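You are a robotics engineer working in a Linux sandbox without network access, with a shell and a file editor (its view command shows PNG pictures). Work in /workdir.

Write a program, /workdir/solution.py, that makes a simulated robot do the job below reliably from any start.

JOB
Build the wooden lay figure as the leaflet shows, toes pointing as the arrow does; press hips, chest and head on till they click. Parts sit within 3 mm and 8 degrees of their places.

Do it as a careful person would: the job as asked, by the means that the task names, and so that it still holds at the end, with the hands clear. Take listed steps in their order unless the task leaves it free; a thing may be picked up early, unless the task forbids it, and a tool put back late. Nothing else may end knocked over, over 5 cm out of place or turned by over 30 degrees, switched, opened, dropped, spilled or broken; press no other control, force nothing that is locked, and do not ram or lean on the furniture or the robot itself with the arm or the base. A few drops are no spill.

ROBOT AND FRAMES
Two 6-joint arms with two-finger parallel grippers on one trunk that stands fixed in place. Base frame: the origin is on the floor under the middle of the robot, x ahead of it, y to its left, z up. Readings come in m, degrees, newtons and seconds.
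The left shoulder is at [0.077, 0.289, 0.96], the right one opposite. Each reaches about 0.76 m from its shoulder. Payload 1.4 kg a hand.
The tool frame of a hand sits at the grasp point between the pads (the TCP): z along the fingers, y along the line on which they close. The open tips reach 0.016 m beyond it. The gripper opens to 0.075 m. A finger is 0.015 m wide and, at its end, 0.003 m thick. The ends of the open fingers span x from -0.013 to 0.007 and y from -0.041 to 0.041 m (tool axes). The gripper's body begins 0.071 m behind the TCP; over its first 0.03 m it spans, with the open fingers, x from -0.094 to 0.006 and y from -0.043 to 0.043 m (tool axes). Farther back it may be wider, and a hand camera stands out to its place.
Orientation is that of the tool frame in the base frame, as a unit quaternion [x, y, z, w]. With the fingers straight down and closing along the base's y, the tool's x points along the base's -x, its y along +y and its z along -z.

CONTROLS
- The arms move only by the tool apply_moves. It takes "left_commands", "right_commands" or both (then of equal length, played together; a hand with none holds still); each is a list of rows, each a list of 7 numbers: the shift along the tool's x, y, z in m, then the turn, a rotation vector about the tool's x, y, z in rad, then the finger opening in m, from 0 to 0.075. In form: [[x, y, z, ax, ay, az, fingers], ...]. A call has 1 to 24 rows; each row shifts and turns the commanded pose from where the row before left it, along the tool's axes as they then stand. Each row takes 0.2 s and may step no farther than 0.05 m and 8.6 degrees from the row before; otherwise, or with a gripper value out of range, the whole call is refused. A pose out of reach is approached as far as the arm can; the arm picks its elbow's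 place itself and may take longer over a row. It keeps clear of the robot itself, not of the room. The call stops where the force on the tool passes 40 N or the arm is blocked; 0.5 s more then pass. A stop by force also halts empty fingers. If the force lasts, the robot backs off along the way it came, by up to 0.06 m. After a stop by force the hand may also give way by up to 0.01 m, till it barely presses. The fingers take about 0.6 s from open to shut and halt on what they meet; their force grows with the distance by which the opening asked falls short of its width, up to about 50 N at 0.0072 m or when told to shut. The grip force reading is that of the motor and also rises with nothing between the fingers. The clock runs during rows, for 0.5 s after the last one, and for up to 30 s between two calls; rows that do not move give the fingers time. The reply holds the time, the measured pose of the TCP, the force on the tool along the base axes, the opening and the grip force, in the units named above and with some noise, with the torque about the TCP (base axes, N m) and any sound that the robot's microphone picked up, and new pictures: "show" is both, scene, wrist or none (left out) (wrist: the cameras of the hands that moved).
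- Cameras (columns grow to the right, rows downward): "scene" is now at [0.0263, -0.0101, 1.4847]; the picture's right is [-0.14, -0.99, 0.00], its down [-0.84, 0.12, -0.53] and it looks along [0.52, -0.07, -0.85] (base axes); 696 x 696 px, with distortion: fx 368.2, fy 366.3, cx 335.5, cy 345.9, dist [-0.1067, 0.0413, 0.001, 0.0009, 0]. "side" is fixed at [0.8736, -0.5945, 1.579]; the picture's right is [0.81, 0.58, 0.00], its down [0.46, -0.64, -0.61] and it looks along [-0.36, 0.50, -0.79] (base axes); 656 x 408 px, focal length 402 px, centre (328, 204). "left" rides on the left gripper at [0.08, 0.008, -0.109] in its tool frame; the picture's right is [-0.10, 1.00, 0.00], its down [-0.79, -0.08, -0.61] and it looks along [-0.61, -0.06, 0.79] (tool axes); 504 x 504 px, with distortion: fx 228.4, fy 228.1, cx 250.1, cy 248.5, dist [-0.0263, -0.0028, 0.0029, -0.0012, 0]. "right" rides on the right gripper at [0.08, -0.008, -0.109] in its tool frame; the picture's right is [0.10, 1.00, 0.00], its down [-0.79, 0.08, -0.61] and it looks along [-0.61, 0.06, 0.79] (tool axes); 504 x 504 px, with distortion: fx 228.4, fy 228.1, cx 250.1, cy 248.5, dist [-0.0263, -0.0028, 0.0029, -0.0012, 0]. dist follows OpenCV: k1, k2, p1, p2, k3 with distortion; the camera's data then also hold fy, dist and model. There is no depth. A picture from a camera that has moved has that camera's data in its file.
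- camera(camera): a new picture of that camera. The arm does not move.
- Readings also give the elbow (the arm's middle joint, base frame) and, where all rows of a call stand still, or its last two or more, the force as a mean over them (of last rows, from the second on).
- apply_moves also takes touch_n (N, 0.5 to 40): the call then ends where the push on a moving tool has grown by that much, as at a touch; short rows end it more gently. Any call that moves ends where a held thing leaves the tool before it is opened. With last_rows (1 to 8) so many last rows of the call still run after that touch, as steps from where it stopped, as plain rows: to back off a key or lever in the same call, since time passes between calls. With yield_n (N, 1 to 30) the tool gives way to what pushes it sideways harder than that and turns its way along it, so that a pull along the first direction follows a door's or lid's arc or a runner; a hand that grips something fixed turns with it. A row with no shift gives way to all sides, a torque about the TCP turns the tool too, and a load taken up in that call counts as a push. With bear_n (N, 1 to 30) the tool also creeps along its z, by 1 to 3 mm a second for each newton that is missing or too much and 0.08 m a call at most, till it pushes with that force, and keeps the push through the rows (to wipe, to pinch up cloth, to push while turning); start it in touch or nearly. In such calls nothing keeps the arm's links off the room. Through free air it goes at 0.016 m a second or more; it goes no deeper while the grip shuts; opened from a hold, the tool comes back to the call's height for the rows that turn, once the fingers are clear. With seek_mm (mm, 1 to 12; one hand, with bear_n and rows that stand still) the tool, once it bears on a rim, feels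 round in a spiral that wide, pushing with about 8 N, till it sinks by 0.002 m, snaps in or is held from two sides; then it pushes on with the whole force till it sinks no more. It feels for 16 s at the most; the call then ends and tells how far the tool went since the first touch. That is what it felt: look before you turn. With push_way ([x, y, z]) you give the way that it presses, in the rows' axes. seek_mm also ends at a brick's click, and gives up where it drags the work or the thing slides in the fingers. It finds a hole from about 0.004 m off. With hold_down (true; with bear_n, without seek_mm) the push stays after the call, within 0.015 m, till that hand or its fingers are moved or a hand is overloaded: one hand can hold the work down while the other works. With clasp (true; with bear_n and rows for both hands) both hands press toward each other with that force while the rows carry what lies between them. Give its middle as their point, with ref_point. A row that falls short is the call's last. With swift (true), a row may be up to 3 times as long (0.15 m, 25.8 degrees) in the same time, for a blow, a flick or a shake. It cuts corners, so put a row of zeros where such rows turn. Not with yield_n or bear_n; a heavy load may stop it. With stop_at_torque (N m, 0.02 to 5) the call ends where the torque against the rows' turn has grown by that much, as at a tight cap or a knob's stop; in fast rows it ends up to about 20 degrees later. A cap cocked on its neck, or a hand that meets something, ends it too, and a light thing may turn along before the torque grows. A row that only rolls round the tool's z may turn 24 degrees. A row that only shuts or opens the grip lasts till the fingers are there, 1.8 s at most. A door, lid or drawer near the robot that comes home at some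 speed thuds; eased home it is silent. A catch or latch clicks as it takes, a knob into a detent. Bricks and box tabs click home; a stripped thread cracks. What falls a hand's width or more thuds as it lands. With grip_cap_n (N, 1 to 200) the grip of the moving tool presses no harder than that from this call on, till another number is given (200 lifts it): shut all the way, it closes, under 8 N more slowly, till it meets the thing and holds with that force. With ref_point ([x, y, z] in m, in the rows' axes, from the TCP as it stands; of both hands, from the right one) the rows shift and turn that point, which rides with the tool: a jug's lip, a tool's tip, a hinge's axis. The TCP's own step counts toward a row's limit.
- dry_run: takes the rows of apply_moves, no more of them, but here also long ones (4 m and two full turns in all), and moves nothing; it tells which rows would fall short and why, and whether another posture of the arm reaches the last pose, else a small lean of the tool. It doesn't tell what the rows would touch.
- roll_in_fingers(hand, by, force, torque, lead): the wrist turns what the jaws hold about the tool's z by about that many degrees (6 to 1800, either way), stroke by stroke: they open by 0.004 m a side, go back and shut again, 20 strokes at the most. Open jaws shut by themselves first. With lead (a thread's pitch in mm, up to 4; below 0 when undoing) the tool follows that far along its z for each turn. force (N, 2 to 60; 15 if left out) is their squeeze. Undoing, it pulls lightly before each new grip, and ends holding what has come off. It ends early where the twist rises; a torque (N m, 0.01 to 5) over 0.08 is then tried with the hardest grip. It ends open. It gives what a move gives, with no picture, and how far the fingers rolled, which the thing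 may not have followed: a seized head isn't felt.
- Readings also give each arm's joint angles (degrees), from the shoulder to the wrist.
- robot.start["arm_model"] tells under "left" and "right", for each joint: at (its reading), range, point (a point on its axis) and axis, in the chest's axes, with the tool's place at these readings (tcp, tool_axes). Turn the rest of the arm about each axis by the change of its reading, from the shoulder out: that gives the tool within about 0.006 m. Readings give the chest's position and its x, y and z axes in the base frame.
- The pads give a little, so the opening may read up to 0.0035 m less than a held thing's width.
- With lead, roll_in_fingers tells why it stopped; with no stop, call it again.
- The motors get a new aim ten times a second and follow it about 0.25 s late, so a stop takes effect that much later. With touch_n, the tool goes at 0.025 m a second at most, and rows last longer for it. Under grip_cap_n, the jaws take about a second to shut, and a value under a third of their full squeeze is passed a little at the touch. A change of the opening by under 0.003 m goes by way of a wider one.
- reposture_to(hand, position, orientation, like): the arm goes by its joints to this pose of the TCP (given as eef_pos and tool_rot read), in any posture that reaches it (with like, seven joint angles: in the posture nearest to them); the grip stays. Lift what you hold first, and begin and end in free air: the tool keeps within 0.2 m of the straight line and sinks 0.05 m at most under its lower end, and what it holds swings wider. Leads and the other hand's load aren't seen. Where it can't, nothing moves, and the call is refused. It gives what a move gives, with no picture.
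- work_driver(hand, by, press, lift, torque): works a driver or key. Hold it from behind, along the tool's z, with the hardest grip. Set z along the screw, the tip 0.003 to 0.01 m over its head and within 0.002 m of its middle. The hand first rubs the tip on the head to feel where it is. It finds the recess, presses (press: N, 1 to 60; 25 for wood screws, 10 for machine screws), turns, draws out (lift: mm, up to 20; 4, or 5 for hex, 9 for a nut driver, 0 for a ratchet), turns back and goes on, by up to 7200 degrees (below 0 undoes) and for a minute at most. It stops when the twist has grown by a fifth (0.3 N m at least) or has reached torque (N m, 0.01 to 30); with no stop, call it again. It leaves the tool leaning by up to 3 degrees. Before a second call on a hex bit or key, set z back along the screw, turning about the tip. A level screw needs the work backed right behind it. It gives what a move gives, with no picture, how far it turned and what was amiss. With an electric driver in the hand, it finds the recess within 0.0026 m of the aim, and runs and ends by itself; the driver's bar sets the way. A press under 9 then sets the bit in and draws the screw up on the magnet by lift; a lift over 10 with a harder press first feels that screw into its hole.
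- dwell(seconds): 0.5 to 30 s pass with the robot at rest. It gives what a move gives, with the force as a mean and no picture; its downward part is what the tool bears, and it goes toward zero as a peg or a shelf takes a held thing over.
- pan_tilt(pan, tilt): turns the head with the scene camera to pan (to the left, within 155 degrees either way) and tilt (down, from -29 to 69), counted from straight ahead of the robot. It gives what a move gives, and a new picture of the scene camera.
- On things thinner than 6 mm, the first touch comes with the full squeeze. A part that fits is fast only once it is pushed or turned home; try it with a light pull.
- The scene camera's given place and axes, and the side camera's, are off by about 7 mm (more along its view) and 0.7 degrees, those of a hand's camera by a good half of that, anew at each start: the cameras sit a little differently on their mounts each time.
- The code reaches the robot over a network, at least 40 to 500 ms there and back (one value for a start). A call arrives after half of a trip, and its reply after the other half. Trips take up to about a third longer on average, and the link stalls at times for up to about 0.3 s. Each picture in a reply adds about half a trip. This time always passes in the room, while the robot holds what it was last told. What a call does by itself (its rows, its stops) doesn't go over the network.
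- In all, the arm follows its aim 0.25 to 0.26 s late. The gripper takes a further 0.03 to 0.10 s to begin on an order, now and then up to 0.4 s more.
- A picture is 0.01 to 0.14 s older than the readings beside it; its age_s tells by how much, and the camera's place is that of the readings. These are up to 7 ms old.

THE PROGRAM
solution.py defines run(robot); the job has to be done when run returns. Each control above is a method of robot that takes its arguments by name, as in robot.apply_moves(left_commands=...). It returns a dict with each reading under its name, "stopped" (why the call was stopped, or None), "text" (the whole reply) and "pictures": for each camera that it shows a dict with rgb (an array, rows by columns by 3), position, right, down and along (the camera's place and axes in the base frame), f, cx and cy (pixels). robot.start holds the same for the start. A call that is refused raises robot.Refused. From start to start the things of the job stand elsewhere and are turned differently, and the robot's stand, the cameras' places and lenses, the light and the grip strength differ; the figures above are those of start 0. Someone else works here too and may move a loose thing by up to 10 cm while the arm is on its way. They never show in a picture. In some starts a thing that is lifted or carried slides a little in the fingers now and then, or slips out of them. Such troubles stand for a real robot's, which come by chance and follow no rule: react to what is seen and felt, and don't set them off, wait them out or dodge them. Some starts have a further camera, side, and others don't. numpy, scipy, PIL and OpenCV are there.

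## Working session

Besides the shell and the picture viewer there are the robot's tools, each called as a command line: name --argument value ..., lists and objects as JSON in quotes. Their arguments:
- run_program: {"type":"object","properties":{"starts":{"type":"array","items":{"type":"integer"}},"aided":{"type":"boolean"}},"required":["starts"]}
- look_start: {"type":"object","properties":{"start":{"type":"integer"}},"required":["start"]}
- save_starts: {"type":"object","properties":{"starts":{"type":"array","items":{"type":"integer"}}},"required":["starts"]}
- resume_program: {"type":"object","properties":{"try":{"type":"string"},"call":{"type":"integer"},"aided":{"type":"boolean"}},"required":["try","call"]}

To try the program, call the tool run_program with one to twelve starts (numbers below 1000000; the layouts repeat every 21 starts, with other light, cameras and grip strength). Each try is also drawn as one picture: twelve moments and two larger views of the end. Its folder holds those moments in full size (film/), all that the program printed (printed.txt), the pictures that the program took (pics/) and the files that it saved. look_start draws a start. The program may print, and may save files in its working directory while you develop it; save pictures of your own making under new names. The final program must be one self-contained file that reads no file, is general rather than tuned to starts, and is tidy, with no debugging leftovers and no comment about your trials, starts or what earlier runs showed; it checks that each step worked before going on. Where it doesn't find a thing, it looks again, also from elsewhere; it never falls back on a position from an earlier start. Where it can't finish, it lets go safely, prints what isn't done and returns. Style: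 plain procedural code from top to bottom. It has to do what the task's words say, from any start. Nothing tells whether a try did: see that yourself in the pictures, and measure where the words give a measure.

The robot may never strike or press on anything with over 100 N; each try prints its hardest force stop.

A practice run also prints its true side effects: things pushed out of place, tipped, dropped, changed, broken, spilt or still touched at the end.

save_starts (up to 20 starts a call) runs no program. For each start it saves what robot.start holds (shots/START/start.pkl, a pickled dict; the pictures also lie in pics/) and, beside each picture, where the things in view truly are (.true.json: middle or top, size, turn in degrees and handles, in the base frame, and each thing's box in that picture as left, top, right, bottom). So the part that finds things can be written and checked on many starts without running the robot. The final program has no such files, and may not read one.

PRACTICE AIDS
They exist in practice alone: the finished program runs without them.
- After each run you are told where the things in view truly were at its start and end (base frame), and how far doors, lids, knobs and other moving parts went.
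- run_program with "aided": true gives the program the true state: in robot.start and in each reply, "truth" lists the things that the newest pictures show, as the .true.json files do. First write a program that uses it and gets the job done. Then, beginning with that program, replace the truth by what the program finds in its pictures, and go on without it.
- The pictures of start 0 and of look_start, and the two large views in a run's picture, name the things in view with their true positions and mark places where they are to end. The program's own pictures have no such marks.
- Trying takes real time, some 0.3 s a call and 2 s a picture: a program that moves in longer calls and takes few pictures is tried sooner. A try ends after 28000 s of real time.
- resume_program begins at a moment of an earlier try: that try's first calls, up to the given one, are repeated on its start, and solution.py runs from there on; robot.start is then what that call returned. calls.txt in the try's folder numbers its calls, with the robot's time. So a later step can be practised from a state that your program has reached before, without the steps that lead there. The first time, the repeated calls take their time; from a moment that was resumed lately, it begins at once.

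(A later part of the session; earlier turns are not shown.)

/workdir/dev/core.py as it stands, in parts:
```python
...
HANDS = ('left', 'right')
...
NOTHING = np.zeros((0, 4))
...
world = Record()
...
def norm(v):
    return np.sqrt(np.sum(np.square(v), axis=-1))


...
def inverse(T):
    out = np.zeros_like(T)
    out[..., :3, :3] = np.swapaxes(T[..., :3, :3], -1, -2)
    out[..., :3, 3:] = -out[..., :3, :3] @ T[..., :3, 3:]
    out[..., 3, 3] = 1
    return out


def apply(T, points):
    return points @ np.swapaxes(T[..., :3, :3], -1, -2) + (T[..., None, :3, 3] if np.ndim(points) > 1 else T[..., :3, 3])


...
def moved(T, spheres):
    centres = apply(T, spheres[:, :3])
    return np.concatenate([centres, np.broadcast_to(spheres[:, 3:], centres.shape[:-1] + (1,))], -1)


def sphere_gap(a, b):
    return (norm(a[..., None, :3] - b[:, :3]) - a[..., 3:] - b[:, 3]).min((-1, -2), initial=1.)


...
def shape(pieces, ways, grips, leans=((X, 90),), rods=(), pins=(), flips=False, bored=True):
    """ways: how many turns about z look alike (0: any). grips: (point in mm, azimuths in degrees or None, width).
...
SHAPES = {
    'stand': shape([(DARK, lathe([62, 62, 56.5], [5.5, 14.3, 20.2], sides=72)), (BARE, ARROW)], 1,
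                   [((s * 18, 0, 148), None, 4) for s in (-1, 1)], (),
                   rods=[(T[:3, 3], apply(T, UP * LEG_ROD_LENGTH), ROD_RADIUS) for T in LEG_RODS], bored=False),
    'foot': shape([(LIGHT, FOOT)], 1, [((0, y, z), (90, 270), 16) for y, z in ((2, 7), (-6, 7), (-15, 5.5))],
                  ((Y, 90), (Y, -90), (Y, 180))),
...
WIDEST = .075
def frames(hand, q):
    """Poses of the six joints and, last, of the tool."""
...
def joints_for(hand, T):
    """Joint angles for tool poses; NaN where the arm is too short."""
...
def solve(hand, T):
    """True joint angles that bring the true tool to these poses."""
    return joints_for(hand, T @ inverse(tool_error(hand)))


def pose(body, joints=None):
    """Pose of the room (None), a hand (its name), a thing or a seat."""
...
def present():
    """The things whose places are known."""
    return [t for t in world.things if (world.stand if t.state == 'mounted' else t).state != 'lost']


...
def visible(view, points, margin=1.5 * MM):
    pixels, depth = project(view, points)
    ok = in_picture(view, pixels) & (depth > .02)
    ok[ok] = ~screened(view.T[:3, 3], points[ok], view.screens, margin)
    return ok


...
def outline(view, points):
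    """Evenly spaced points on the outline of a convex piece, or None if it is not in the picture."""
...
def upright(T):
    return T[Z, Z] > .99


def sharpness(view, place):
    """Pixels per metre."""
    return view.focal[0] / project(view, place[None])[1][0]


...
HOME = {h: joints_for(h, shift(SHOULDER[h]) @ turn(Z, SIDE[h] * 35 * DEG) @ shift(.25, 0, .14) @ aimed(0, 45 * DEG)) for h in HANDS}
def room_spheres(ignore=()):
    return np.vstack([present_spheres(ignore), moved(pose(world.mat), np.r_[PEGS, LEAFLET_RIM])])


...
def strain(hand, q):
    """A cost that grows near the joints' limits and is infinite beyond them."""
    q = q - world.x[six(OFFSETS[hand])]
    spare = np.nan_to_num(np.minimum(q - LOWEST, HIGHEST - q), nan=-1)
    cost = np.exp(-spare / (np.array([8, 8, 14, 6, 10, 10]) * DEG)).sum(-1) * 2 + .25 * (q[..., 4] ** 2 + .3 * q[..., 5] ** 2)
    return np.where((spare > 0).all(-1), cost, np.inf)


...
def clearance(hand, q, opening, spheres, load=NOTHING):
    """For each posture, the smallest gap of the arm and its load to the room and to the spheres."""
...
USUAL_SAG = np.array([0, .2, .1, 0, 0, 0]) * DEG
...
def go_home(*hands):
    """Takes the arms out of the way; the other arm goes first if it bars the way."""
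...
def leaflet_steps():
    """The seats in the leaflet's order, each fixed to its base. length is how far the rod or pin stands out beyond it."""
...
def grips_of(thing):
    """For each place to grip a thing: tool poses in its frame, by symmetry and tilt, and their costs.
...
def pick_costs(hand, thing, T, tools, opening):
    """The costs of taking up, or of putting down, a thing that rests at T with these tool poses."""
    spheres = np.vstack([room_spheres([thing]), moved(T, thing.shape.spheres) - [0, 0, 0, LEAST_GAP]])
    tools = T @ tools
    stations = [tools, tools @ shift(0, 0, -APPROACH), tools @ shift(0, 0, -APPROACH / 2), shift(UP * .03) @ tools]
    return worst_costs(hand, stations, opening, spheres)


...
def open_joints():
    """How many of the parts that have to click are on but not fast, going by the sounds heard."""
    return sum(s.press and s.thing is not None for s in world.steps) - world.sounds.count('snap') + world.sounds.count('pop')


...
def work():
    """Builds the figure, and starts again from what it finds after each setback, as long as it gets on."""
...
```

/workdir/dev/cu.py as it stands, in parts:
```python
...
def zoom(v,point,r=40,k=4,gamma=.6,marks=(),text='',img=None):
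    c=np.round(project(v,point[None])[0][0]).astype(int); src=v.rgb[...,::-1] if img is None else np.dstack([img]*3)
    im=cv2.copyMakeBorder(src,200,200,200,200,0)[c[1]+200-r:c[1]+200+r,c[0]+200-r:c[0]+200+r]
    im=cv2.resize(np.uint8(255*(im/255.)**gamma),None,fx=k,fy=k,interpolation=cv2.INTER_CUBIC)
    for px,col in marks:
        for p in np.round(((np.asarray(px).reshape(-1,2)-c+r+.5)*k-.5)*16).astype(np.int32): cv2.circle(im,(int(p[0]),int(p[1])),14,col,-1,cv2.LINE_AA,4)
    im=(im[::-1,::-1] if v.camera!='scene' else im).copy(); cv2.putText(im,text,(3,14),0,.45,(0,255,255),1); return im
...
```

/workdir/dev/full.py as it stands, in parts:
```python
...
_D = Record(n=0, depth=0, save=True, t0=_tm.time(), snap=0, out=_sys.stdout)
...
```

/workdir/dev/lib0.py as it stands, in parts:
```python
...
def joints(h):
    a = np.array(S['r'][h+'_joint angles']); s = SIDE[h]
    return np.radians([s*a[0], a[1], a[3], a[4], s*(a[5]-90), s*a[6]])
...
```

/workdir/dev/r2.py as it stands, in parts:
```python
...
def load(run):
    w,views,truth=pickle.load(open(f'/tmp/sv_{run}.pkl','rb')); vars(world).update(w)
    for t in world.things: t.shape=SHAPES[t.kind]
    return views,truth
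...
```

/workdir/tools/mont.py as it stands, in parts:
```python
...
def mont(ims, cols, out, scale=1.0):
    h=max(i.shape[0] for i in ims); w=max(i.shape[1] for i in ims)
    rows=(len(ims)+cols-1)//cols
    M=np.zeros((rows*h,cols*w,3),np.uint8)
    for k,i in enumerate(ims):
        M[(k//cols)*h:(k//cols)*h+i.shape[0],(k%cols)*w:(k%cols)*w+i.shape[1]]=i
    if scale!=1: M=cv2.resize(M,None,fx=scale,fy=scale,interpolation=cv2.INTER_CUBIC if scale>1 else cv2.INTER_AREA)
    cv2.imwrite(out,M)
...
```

View /workdir/view/a.png

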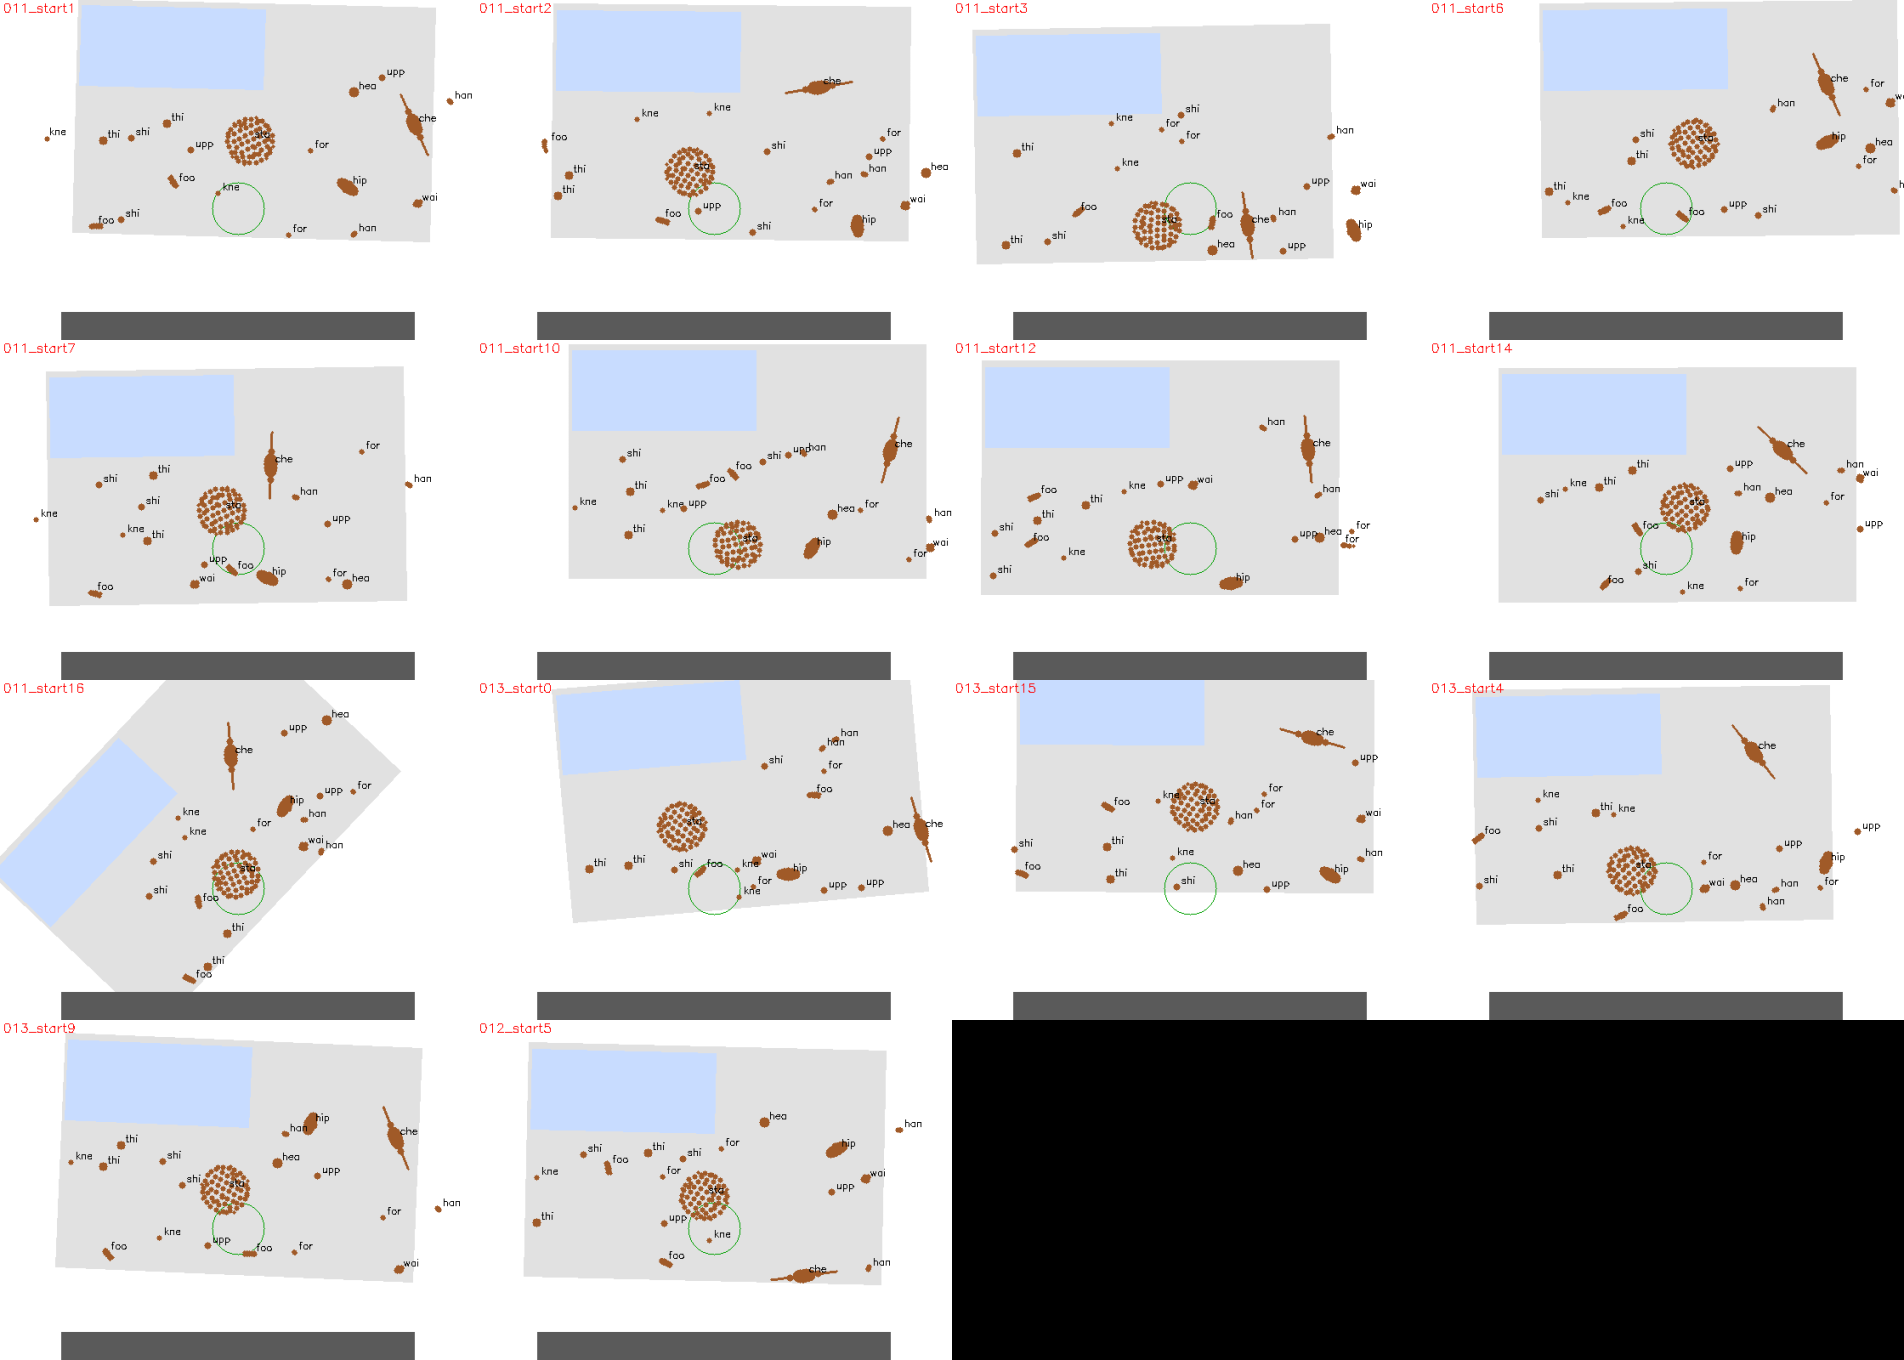

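```bash
cd /workdir; cat > dev/ks.py <<'E'
# kinematic dry run of the whole job on surveyed layouts
import sys,time; sys.path.insert(0,'/workdir/dev')
from r2 import *
F=full; F._D.save=False; S=Record(width=0,t=0,log=[],on=None)
def send(rows,**o):
    S.t+=.8+.2*len(next(iter(rows.values())))
    for h in rows:
        q=joints_for(h,world.sent[h]); assert np.isfinite(q).all(); world.joints[h]=q+USUAL_SAG; world.opening[h]=world.grip[h] or S.width
    return world.reply
def look(*c): S.t+=1.2; return []
F.send=send; F.look=look; F.refit=lambda *a:[]; F.support=lambda *a:(99,1); F.take_command=lambda h:None; F.take_stock=lambda t:F.go_home(*HANDS)
_c=F.command; F.command=lambda h,q,push=None:_c(h,q,np.zeros(3))
_g=F.glide
def glide(h,t,learn=0.,push=None,pace=1.):
    if push is not None and norm(push)>5 and open_joints()>0: world.sounds.append('snap')
    return _g(h,t,learn,push,pace)
F.glide=glide
_gr=F.grip
def grip(t,m,*d): S.width=m.width; return _gr(t,m,*d)
F.grip=grip
def trace(*a):
    if a[0]=='pick': x=a[2].split(); S.log.append(f"{a[1].split('@')[0][:4]}:{x[0][0]}{float(x[2]):.0f}"+'R'*('REST' in a[2]))
    elif a[0]=='press with': S.log.append(f'P{a[1][0]}{a[2][2]:.0f}')
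    elif a[0]=='stand to': S.log.append(str(a[1][:2]))
    elif a[0]=='CAUGHT':
        S.log.append(f'!!{a[1]}')
        if len([x for x in S.log if x[:2]=='!!'])>=int(os.environ.get('E',2)): raise SystemExit
    elif a[0]=='SETBACK' and 'v' in sys.argv: S.log.append(f'!{a[1]}')
    if 'v' in sys.argv: print(*a)
F.trace=trace; F.print=lambda *a:None
def start(run):
    load(run); world.stand=world.things[0]; world.steps=leaflet_steps(); world.sounds=[]; world.surveyed=True; world.reviewed=False
    for t in world.things: t.step=None; t.doubted=False; t.failures=[]
    world.robot=Fake; world.reply={'left_contact_force':0,'right_contact_force':0}; world.grip={h:WIDEST for h in HANDS}; world.push={h:np.zeros(3) for h in HANDS}
    world.joints={h:HOME[h].copy() for h in HANDS}; world.aim=dict(world.joints); world.sent={h:frames(h,HOME[h])[-1] for h in HANDS}; world.opening=dict(world.grip); S.log=[]; S.t=0
if __name__=='__main__':
    for s in [a for a in sys.argv[1:] if a!='v']:
        run=[r for r in RUNS if r.endswith('start'+s)][0]; start(run); t0=time.time()
        try: F.work()
        except SystemExit: pickle.dump({k:v for k,v in vars(world).items() if k not in('robot','reply')},open(f'/tmp/ks_{s}.pkl','wb'))
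        print(s,f'cpu {time.time()-t0:.0f} sim {S.t:.0f}',sum(st.thing is not None for st in world.steps),' '.join(S.log),flush=True)
E
export OMP_NUM_THREADS=1 OPENBLAS_NUM_THREADS=1; cd /tmp/rp; (python /workdir/dev/ks.py 1 2 3 6 7 0 15 > /tmp/o1 2>&1 & python /workdir/dev/ks.py 10 12 14 16 4 9 5; wait; cat /tmp/o1) | cut -c1-600
```

```text
10 cpu 36 sim 1346 18 [ 0.42 -0.  ] stan:r1 foot:r4 foot:l5 shin:r1 shin:l1 knee:l3 knee:r3 thig:l0 thig:r1 hips:r2 Pr20 wais:r2 ches:r4 Pr30 head:r2 Pr35 uppe:l1 uppe:r1 fore:r1 fore:r6R fore:l1 hand:r1 hand:r6R hand:l1
12 cpu 28 sim 1049 15 [ 0.42 -0.  ] stan:l1 foot:l4 foot:l7 shin:l1 shin:l1 knee:l3 knee:l3 thig:l1 thig:l1 hips:l2 Pl20 wais:r3 ches:r4 Pr30 head:r2 Pr35 uppe:l1 uppe:r1 fore:r1 !!no grip takes the forearm to its place !!no grip takes the forearm to its place
14 cpu 59 sim 1339 18 [ 0.41 -0.03] stan:r1 foot:l6 foot:r7 shin:l1 shin:r1 knee:l3 knee:r3 thig:l0 thig:r1 hips:r2 Pr15 wais:r2 ches:r3 Pr25 head:r2 Pr30 uppe:r1 uppe:r6R uppe:l1 fore:l1 fore:r1 hand:r1 hand:r6R hand:l1
16 cpu 31 sim 151 1 [ 0.42 -0.  ] stan:l1 foot:l9R foot:r4 !!no grip takes the foot to its place !!no grip takes the foot to its place
4 cpu 29 sim 1285 18 [0.42 0.01] stan:l1 foot:r6 foot:l7 shin:l1 shin:l1 knee:l3 knee:l3 thig:l1 thig:l1 hips:r2 Pr20 wais:l2 ches:r7 Pr30 head:l2 Pl30 uppe:r1 uppe:l2 fore:r1 fore:l1 hand:l1 hand:r1
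9 cpu 28 sim 1319 18 [ 0.45 -0.  ] stan:r1 foot:r3 foot:l4 shin:l1 shin:l1 knee:l3 knee:r3 thig:l0 thig:l1 hips:r3 Pr25 wais:r3 ches:r4 Pr30 head:r3 Pr35 uppe:r1 uppe:l1 fore:l1 fore:r1 hand:r1 hand:r6R hand:l1
5 cpu 27 sim 1295 18 [ 0.48 -0.01] stan:l1 foot:l4 foot:r4 shin:l1 shin:l1 knee:r3 knee:l3 thig:l1 thig:l1 hips:r3 Pr25 wais:r3 ches:l4 Pr35 head:r3 Pr35 uppe:r1 uppe:l1 fore:l1 fore:r1 hand:r1 hand:r6R hand:l1
1 cpu 31 sim 1275 18 [ 0.41 -0.04] stan:r1 foot:l7 foot:l7 shin:l1 shin:r1 knee:r3 knee:l4 thig:l0 thig:l1 hips:r2 Pr15 wais:r3 ches:r3 Pr25 head:r3 Pr30 uppe:l1 uppe:r1 fore:l1 fore:r1 hand:r1 hand:l2
2 cpu 18 sim 106 1 [ 0.45 -0.05] stan:l1 foot:l5 !!no grip takes the foot to its place !!no grip takes the foot to its place
3 cpu 36 sim 1321 18 [0.44 0.03] stan:r1 foot:l5 foot:l9R foot:r4 shin:l1 shin:r1 knee:l3 knee:l3 thig:l1 thig:l1 hips:r3 Pl20 wais:r3 ches:l4 Pl30 head:l2 Pl30 uppe:l1 uppe:r1 fore:l1 fore:r1 hand:l1 hand:r3
6 cpu 33 sim 1342 18 [ 0.48 -0.  ] stan:r1 foot:r4 foot:r6 shin:l1 shin:l1 knee:r3 knee:l3 thig:l1 thig:l1 hips:r3 Pr25 wais:r3 ches:r6 Pr35 head:r3 Pr40 uppe:l1 uppe:r1 fore:r1 fore:r6R fore:l1 hand:r1 hand:r6R hand:l1
7 cpu 41 sim 1322 18 [ 0.46 -0.01] stan:l1 foot:r5 foot:l9R foot:r3 shin:l1 shin:l1 knee:l3 knee:l3 thig:l0 thig:r1 hips:r3 Pr25 wais:r3 ches:r6 Pr35 head:l3 Pl35 uppe:l1 uppe:r1 fore:l1 fore:r1 hand:r2 hand:l2
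0 cpu 30 sim 1305 18 [ 0.54 -0.02] stan:l1 foot:r6 foot:r8 shin:r1 shin:r1 knee:r3 knee:l3 thig:r1 thig:l1 hips:r4 Pr35 wais:l3 ches:r5 Pr40 head:r4 Pr45 uppe:l1 uppe:r1 fore:r1 fore:l1 hand:r2 hand:r7R hand:l1
15 cpu 28 sim 1348 18 [ 0.5  -0.04] stan:l1 foot:l3 foot:l7 shin:r1 shin:l1 knee:l3 knee:l3 thig:r1 thig:l1 hips:r3 Pr25 wais:r3 ches:r8 Pr35 head:r3 Pr35 uppe:l1 uppe:r1 fore:r1 fore:r6R fore:l1 hand:r2 hand:r6R hand:l1
```

```bash
cd /workdir; cat > dev/k2.py <<'E'
import sys; sys.path.insert(0,'/workdir/dev')
from ks import *
for s,kind in ('12','forearm'),('2','foot'),('16','foot'):
    vars(world).update(pickle.load(open(f'/tmp/ks_{s}.pkl','rb')))
    for t in world.things: t.shape=SHAPES[t.kind]
    t=next(t for t in world.things if t.kind==kind and t.state=='loose'); T=pose(t); M=inverse(pose(world.mat))@T
    print(s,kind,'at',T[:3,3]*100,'\n in mat',(M[:3,3]*1000),'middle',apply(M,t.shape.middle)*1e3,'axes x,y,z',M[:3,0],M[:3,1],M[:3,2])
    print(' near',[(o.kind,round(sphere_gap(moved(T,t.shape.spheres),moved(pose(o),o.shape.spheres)),3)) for o in present() if o is not t and norm(pose(o)[:3,3]-T[:3,3])<.15])
    for g in grips_of(t):
        for hand in HANDS:
            tools=(T@g.takes).reshape(-1,4,4); q=solve(hand,tools); ok=np.isfinite(strain(hand,q))
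            if ok.any():
                for op in g.opening,g.width+.008:
                    gap=clearance(hand,q[ok],op,room_spheres([t])); g0=clearance(hand,q[ok],op,NOTHING); i=gap.argmax()
                    print('  ',hand,g.point,f'open {op*1e3:.0f} reach {ok.sum()} best gap {gap.max()*1e3:.1f} (no spheres {g0.max()*1e3:.1f}) z',tools[ok][i][:3,2],'n>3mm',(gap>.003).sum(),'pick',np.isfinite(pick_costs(hand,t,T,g.takes,op)).sum())
E
cd /tmp/rp; python /workdir/dev/k2.py; cd /workdir; python - <<'E'
import sys; sys.path.insert(0,'/workdir/dev')
from r2 import *
ims=[]
for run,kind in ('011_start12','forearm'),('011_start2','foot'),('011_start16','foot'):
    views,_=load(run); t=[t for t in world.things if t.kind==kind and (not upright(pose(t)) or pose(t)[0,3]<.25)][0]; c=apply(pose(t),t.shape.middle)
    vs=sorted([v for v in views if visible(v,c[None]).all()],key=lambda v:-sharpness(v,c))[:3]
    for v in vs: ims.append(zoom(v,c,100,2.5,marks=[(outline(v,apply(pose(t),t.shape.points)).pixels,(0,255,0))]))
mont(ims,3,'/workdir/view/a.png')
E
```

```text
12 forearm at [ 41.72 -35.53  73.57] 
 in mat [-158.21 -425.29   -3.33] middle [-159.44 -442.81   -4.55] axes x,y,z [ 1.   -0.07  0.01] [-0.01 -0.07  1.  ] [-0.07 -1.   -0.07]
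 near [('hand', 0.12)]
   right (0, 0, 17) open 33 reach 271 best gap 2.6 (no spheres 2.6) z [ 0.01  0.07 -1.  ] n>3mm 0 pick 0
   right (0, 0, 17) open 21 reach 271 best gap 2.7 (no spheres 2.7) z [ 0.01  0.07 -1.  ] n>3mm 0 pick 0
   right (0, 0, 29) open 31 reach 268 best gap 1.8 (no spheres 1.8) z [ 0.01  0.07 -1.  ] n>3mm 0 pick 0
   right (0, 0, 29) open 19 reach 268 best gap 1.9 (no spheres 1.9) z [ 0.01  0.07 -1.  ] n>3mm 0 pick 0
2 foot at [56.22 39.22 73.76] 
 in mat [-53.5  432.07  -1.44] middle [-63.07 437.71  -1.31] axes x,y,z [0.06 0.08 0.99] [ 0.99  0.09 -0.07] [-0.1   0.99 -0.08]
 near [('thigh', 0.067), ('thigh', 0.097)]
   left (0, 2, 7) open 36 reach 16 best gap -45.7 (no spheres -45.7) z [ 0.64  0.76 -0.1 ] n>3mm 0 pick 0
   left (0, 2, 7) open 24 reach 16 best gap -45.7 (no spheres -45.7) z [ 0.64  0.76 -0.1 ] n>3mm 0 pick 0
   left (0, -6, 7) open 36 reach 16 best gap -45.1 (no spheres -45.1) z [ 0.64  0.76 -0.1 ] n>3mm 0 pick 0
   left (0, -6, 7) open 24 reach 16 best gap -45.1 (no spheres -45.1) z [ 0.64  0.76 -0.1 ] n>3mm 0 pick 0
   left (0, -15, 5.5) open 36 reach 14 best gap -44.4 (no spheres -44.4) z [ 0.64  0.76 -0.1 ] n>3mm 0 pick 0
   left (0, -15, 5.5) open 24 reach 14 best gap -44.4 (no spheres -44.4) z [ 0.64  0.76 -0.1 ] n>3mm 0 pick 0
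16 foot at [19.36 10.92 73.9 ] 
 in mat [-255.1   275.88    0.01] middle [-246.43  278.28    6.51] axes x,y,z [-0.27  0.96  0.  ] [-0.96 -0.27 -0.  ] [ 0. -0.  1.]
 near [('thigh', 0.122), ('thigh', 0.032)]
   left (0, 2, 7) open 36 reach 42 best gap -9.4 (no spheres -9.4) z [-0.33 -0.62 -0.71] n>3mm 0 pick 0
   left (0, 2, 7) open 24 reach 42 best gap -9.4 (no spheres -9.4) z [-0.33 -0.62 -0.71] n>3mm 0 pick 0
   right (0, 2, 7) open 36 reach 20 best gap -29.8 (no spheres -29.8) z [-0.  0. -1.] n>3mm 0 pick 0
   right (0, 2, 7) open 24 reach 20 best gap -29.8 (no spheres -29.8) z [-0.  0. -1.] n>3mm 0 pick 0
   left (0, 2, 7) open 44 reach 84 best gap -5.5 (no spheres -5.5) z [-0.37 -0.33 -0.87] n>3mm 0 pick 0
   left (0, 2, 7) open 24 reach 84 best gap -5.5 (no spheres -5.5) z [-0.37 -0.33 -0.87] n>3mm 0 pick 0
   right (0, 2, 7) open 44 reach 44 best gap -24.6 (no spheres -24.6) z [-0.19 -0.17 -0.97] n>3mm 0 pick 0
   right (0, 2, 7) open 24 reach 44 best gap -24.6 (no spheres -24.6) z [-0.19 -0.17 -0.97] n>3mm 0 pick 0
   left (0, 2, 7) open 50 reach 63 best gap -6.7 (no spheres -5.0) z [-0.45 -0.23 -0.87] n>3mm 0 pick 0
   left (0, 2, 7) open 24 reach 63 best gap -5.0 (no spheres -5.0) z [-0.45 -0.23 -0.87] n>3mm 0 pick 0
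   right (0, 2, 7) open 50 reach 47 best gap -32.0 (no spheres -32.0) z [-0.23 -0.12 -0.97] n>3mm 0 pick 0
   right (0, 2, 7) open 24 reach 47 best gap -32.0 (no spheres -32.0) z [-0.23 -0.12 -0.97] n>3mm 0 pick 0
   left (0, 2, 7) open 56 reach 61 best gap -12.5 (no spheres -3.7) z [-0.69 -0.15 -0.71] n>3mm 0 pick 0
   left (0, 2, 7) open 24 reach 61 best gap -3.7 (no spheres -3.7) z [-0.49 -0.1  -0.87] n>3mm 0 pick 0
   right (0, 2, 7) open 56 reach 62 best gap -24.2 (no spheres -24.2) z [-0.33  0.8  -0.5 ] n>3mm 0 pick 0
   right (0, 2, 7) open 24 reach 62 best gap -23.8 (no spheres -23.8) z [-0.33  0.8  -0.5 ] n>3mm 0 pick 0
   left (0, -6, 7) open 36 reach 42 best gap -6.0 (no spheres -6.0) z [-0.23 -0.44 -0.87] n>3mm 0 pick 0
   left (0, -6, 7) open 24 reach 42 best gap -6.0 (no spheres -6.0) z [-0.23 -0.44 -0.87] n>3mm 0 pick 0
   right (0, -6, 7) open 36 reach 20 best gap -26.1 (no spheres -26.1) z [-0.  0. -1.] n>3mm 0 pick 0
   right (0, -6, 7) open 24 reach 20 best gap -26.1 (no spheres -26.1) z [-0.  0. -1.] n>3mm 0 pick 0
   left (0, -6, 7) open 44 reach 84 best gap -1.8 (no spheres -1.8) z [-0.37 -0.33 -0.87] n>3mm 0 pick 0
   left (0, -6, 7) open 24 reach 84 best gap -1.8 (no spheres -1.8) z [-0.37 -0.33 -0.87] n>3mm 0 pick 0
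   right (0, -6, 7) open 44 reach 43 best gap -23.4 (no spheres -23.4) z [-0.19 -0.17 -0.97] n>3mm 0 pick 0
   right (0, -6, 7) open 24 reach 43 best gap -23.4 (no spheres -23.4) z [-0.19 -0.17 -0.97] n>3mm 0 pick 0
   left (0, -6, 7) open 50 reach 66 best gap -1.2 (no spheres -1.2) z [-0.45 -0.23 -0.87] n>3mm 0 pick 0
   left (0, -6, 7) open 24 reach 66 best gap -1.2 (no spheres -1.2) z [-0.45 -0.23 -0.87] n>3mm 0 pick 0
   right (0, -6, 7) open 50 reach 46 best gap -29.7 (no spheres -29.7) z [-0.23 -0.12 -0.97] n>3mm 0 pick 0
   right (0, -6, 7) open 24 reach 46 best gap -29.7 (no spheres -29.7) z [-0.23 -0.12 -0.97] n>3mm 0 pick 0
   left (0, -6, 7) open 56 reach 61 best gap -9.4 (no spheres 0.1) z [-0.69 -0.15 -0.71] n>3mm 0 pick 0
   left (0, -6, 7) open 24 reach 61 best gap 0.1 (no spheres 0.1) z [-0.49 -0.1  -0.87] n>3mm 0 pick 0
   right (0, -6, 7) open 56 reach 60 best gap -20.5 (no spheres -20.5) z [-0.33  0.8  -0.5 ] n>3mm 0 pick 0
   right (0, -6, 7) open 24 reach 60 best gap -20.1 (no spheres -20.1) z [-0.33  0.8  -0.5 ] n>3mm 0 pick 0
   left (0, -15, 5.5) open 36 reach 45 best gap -1.8 (no spheres -1.8) z [-0.23 -0.44 -0.87] n>3mm 0 pick 0
   left (0, -15, 5.5) open 24 reach 45 best gap -1.8 (no spheres -1.8) z [-0.23 -0.44 -0.87] n>3mm 0 pick 0
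   right (0, -15, 5.5) open 36 reach 20 best gap -21.9 (no spheres -21.9) z [-0.  0. -1.] n>3mm 0 pick 0
   right (0, -15, 5.5) open 24 reach 20 best gap -21.9 (no spheres -21.9) z [-0.  0. -1.] n>3mm 0 pick 0
   left (0, -15, 5.5) open 44 reach 84 best gap 0.7 (no spheres 0.7) z [-0.37 -0.33 -0.87] n>3mm 0 pick 0
   left (0, -15, 5.5) open 24 reach 84 best gap 0.7 (no spheres 0.7) z [-0.37 -0.33 -0.87] n>3mm 0 pick 0
   right (0, -15, 5.5) open 44 reach 42 best gap -31.6 (no spheres -31.6) z [-0.  0. -1.] n>3mm 0 pick 0
   right (0, -15, 5.5) open 24 reach 42 best gap -31.6 (no spheres -31.6) z [-0.  0. -1.] n>3mm 0 pick 0
   left (0, -15, 5.5) open 50 reach 69 best gap 0.7 (no spheres 0.7) z [-0.45 -0.23 -0.87] n>3mm 0 pick 0
   left (0, -15, 5.5) open 24 reach 69 best gap 0.7 (no spheres 0.7) z [-0.45 -0.23 -0.87] n>3mm 0 pick 0
   right (0, -15, 5.5) open 50 reach 46 best gap -25.5 (no spheres -25.5) z [-0.23 -0.12 -0.97] n>3mm 0 pick 0
   right (0, -15, 5.5) open 24 reach 46 best gap -25.5 (no spheres -25.5) z [-0.23 -0.12 -0.97] n>3mm 0 pick 0
   left (0, -15, 5.5) open 56 reach 60 best gap -2.6 (no spheres 0.7) z [-0.49 -0.1  -0.87] n>3mm 0 pick 0
   left (0, -15, 5.5) open 24 reach 60 best gap 0.7 (no spheres 0.7) z [-0.49 -0.1  -0.87] n>3mm 0 pick 0
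   right (0, -15, 5.5) open 56 reach 59 best gap -16.3 (no spheres -16.3) z [-0.33  0.8  -0.5 ] n>3mm 0 pick 0
   right (0, -15, 5.5) open 24 reach 59 best gap -15.9 (no spheres -15.9) z [-0.33  0.8  -0.5 ] n>3mm 0 pick 0
```

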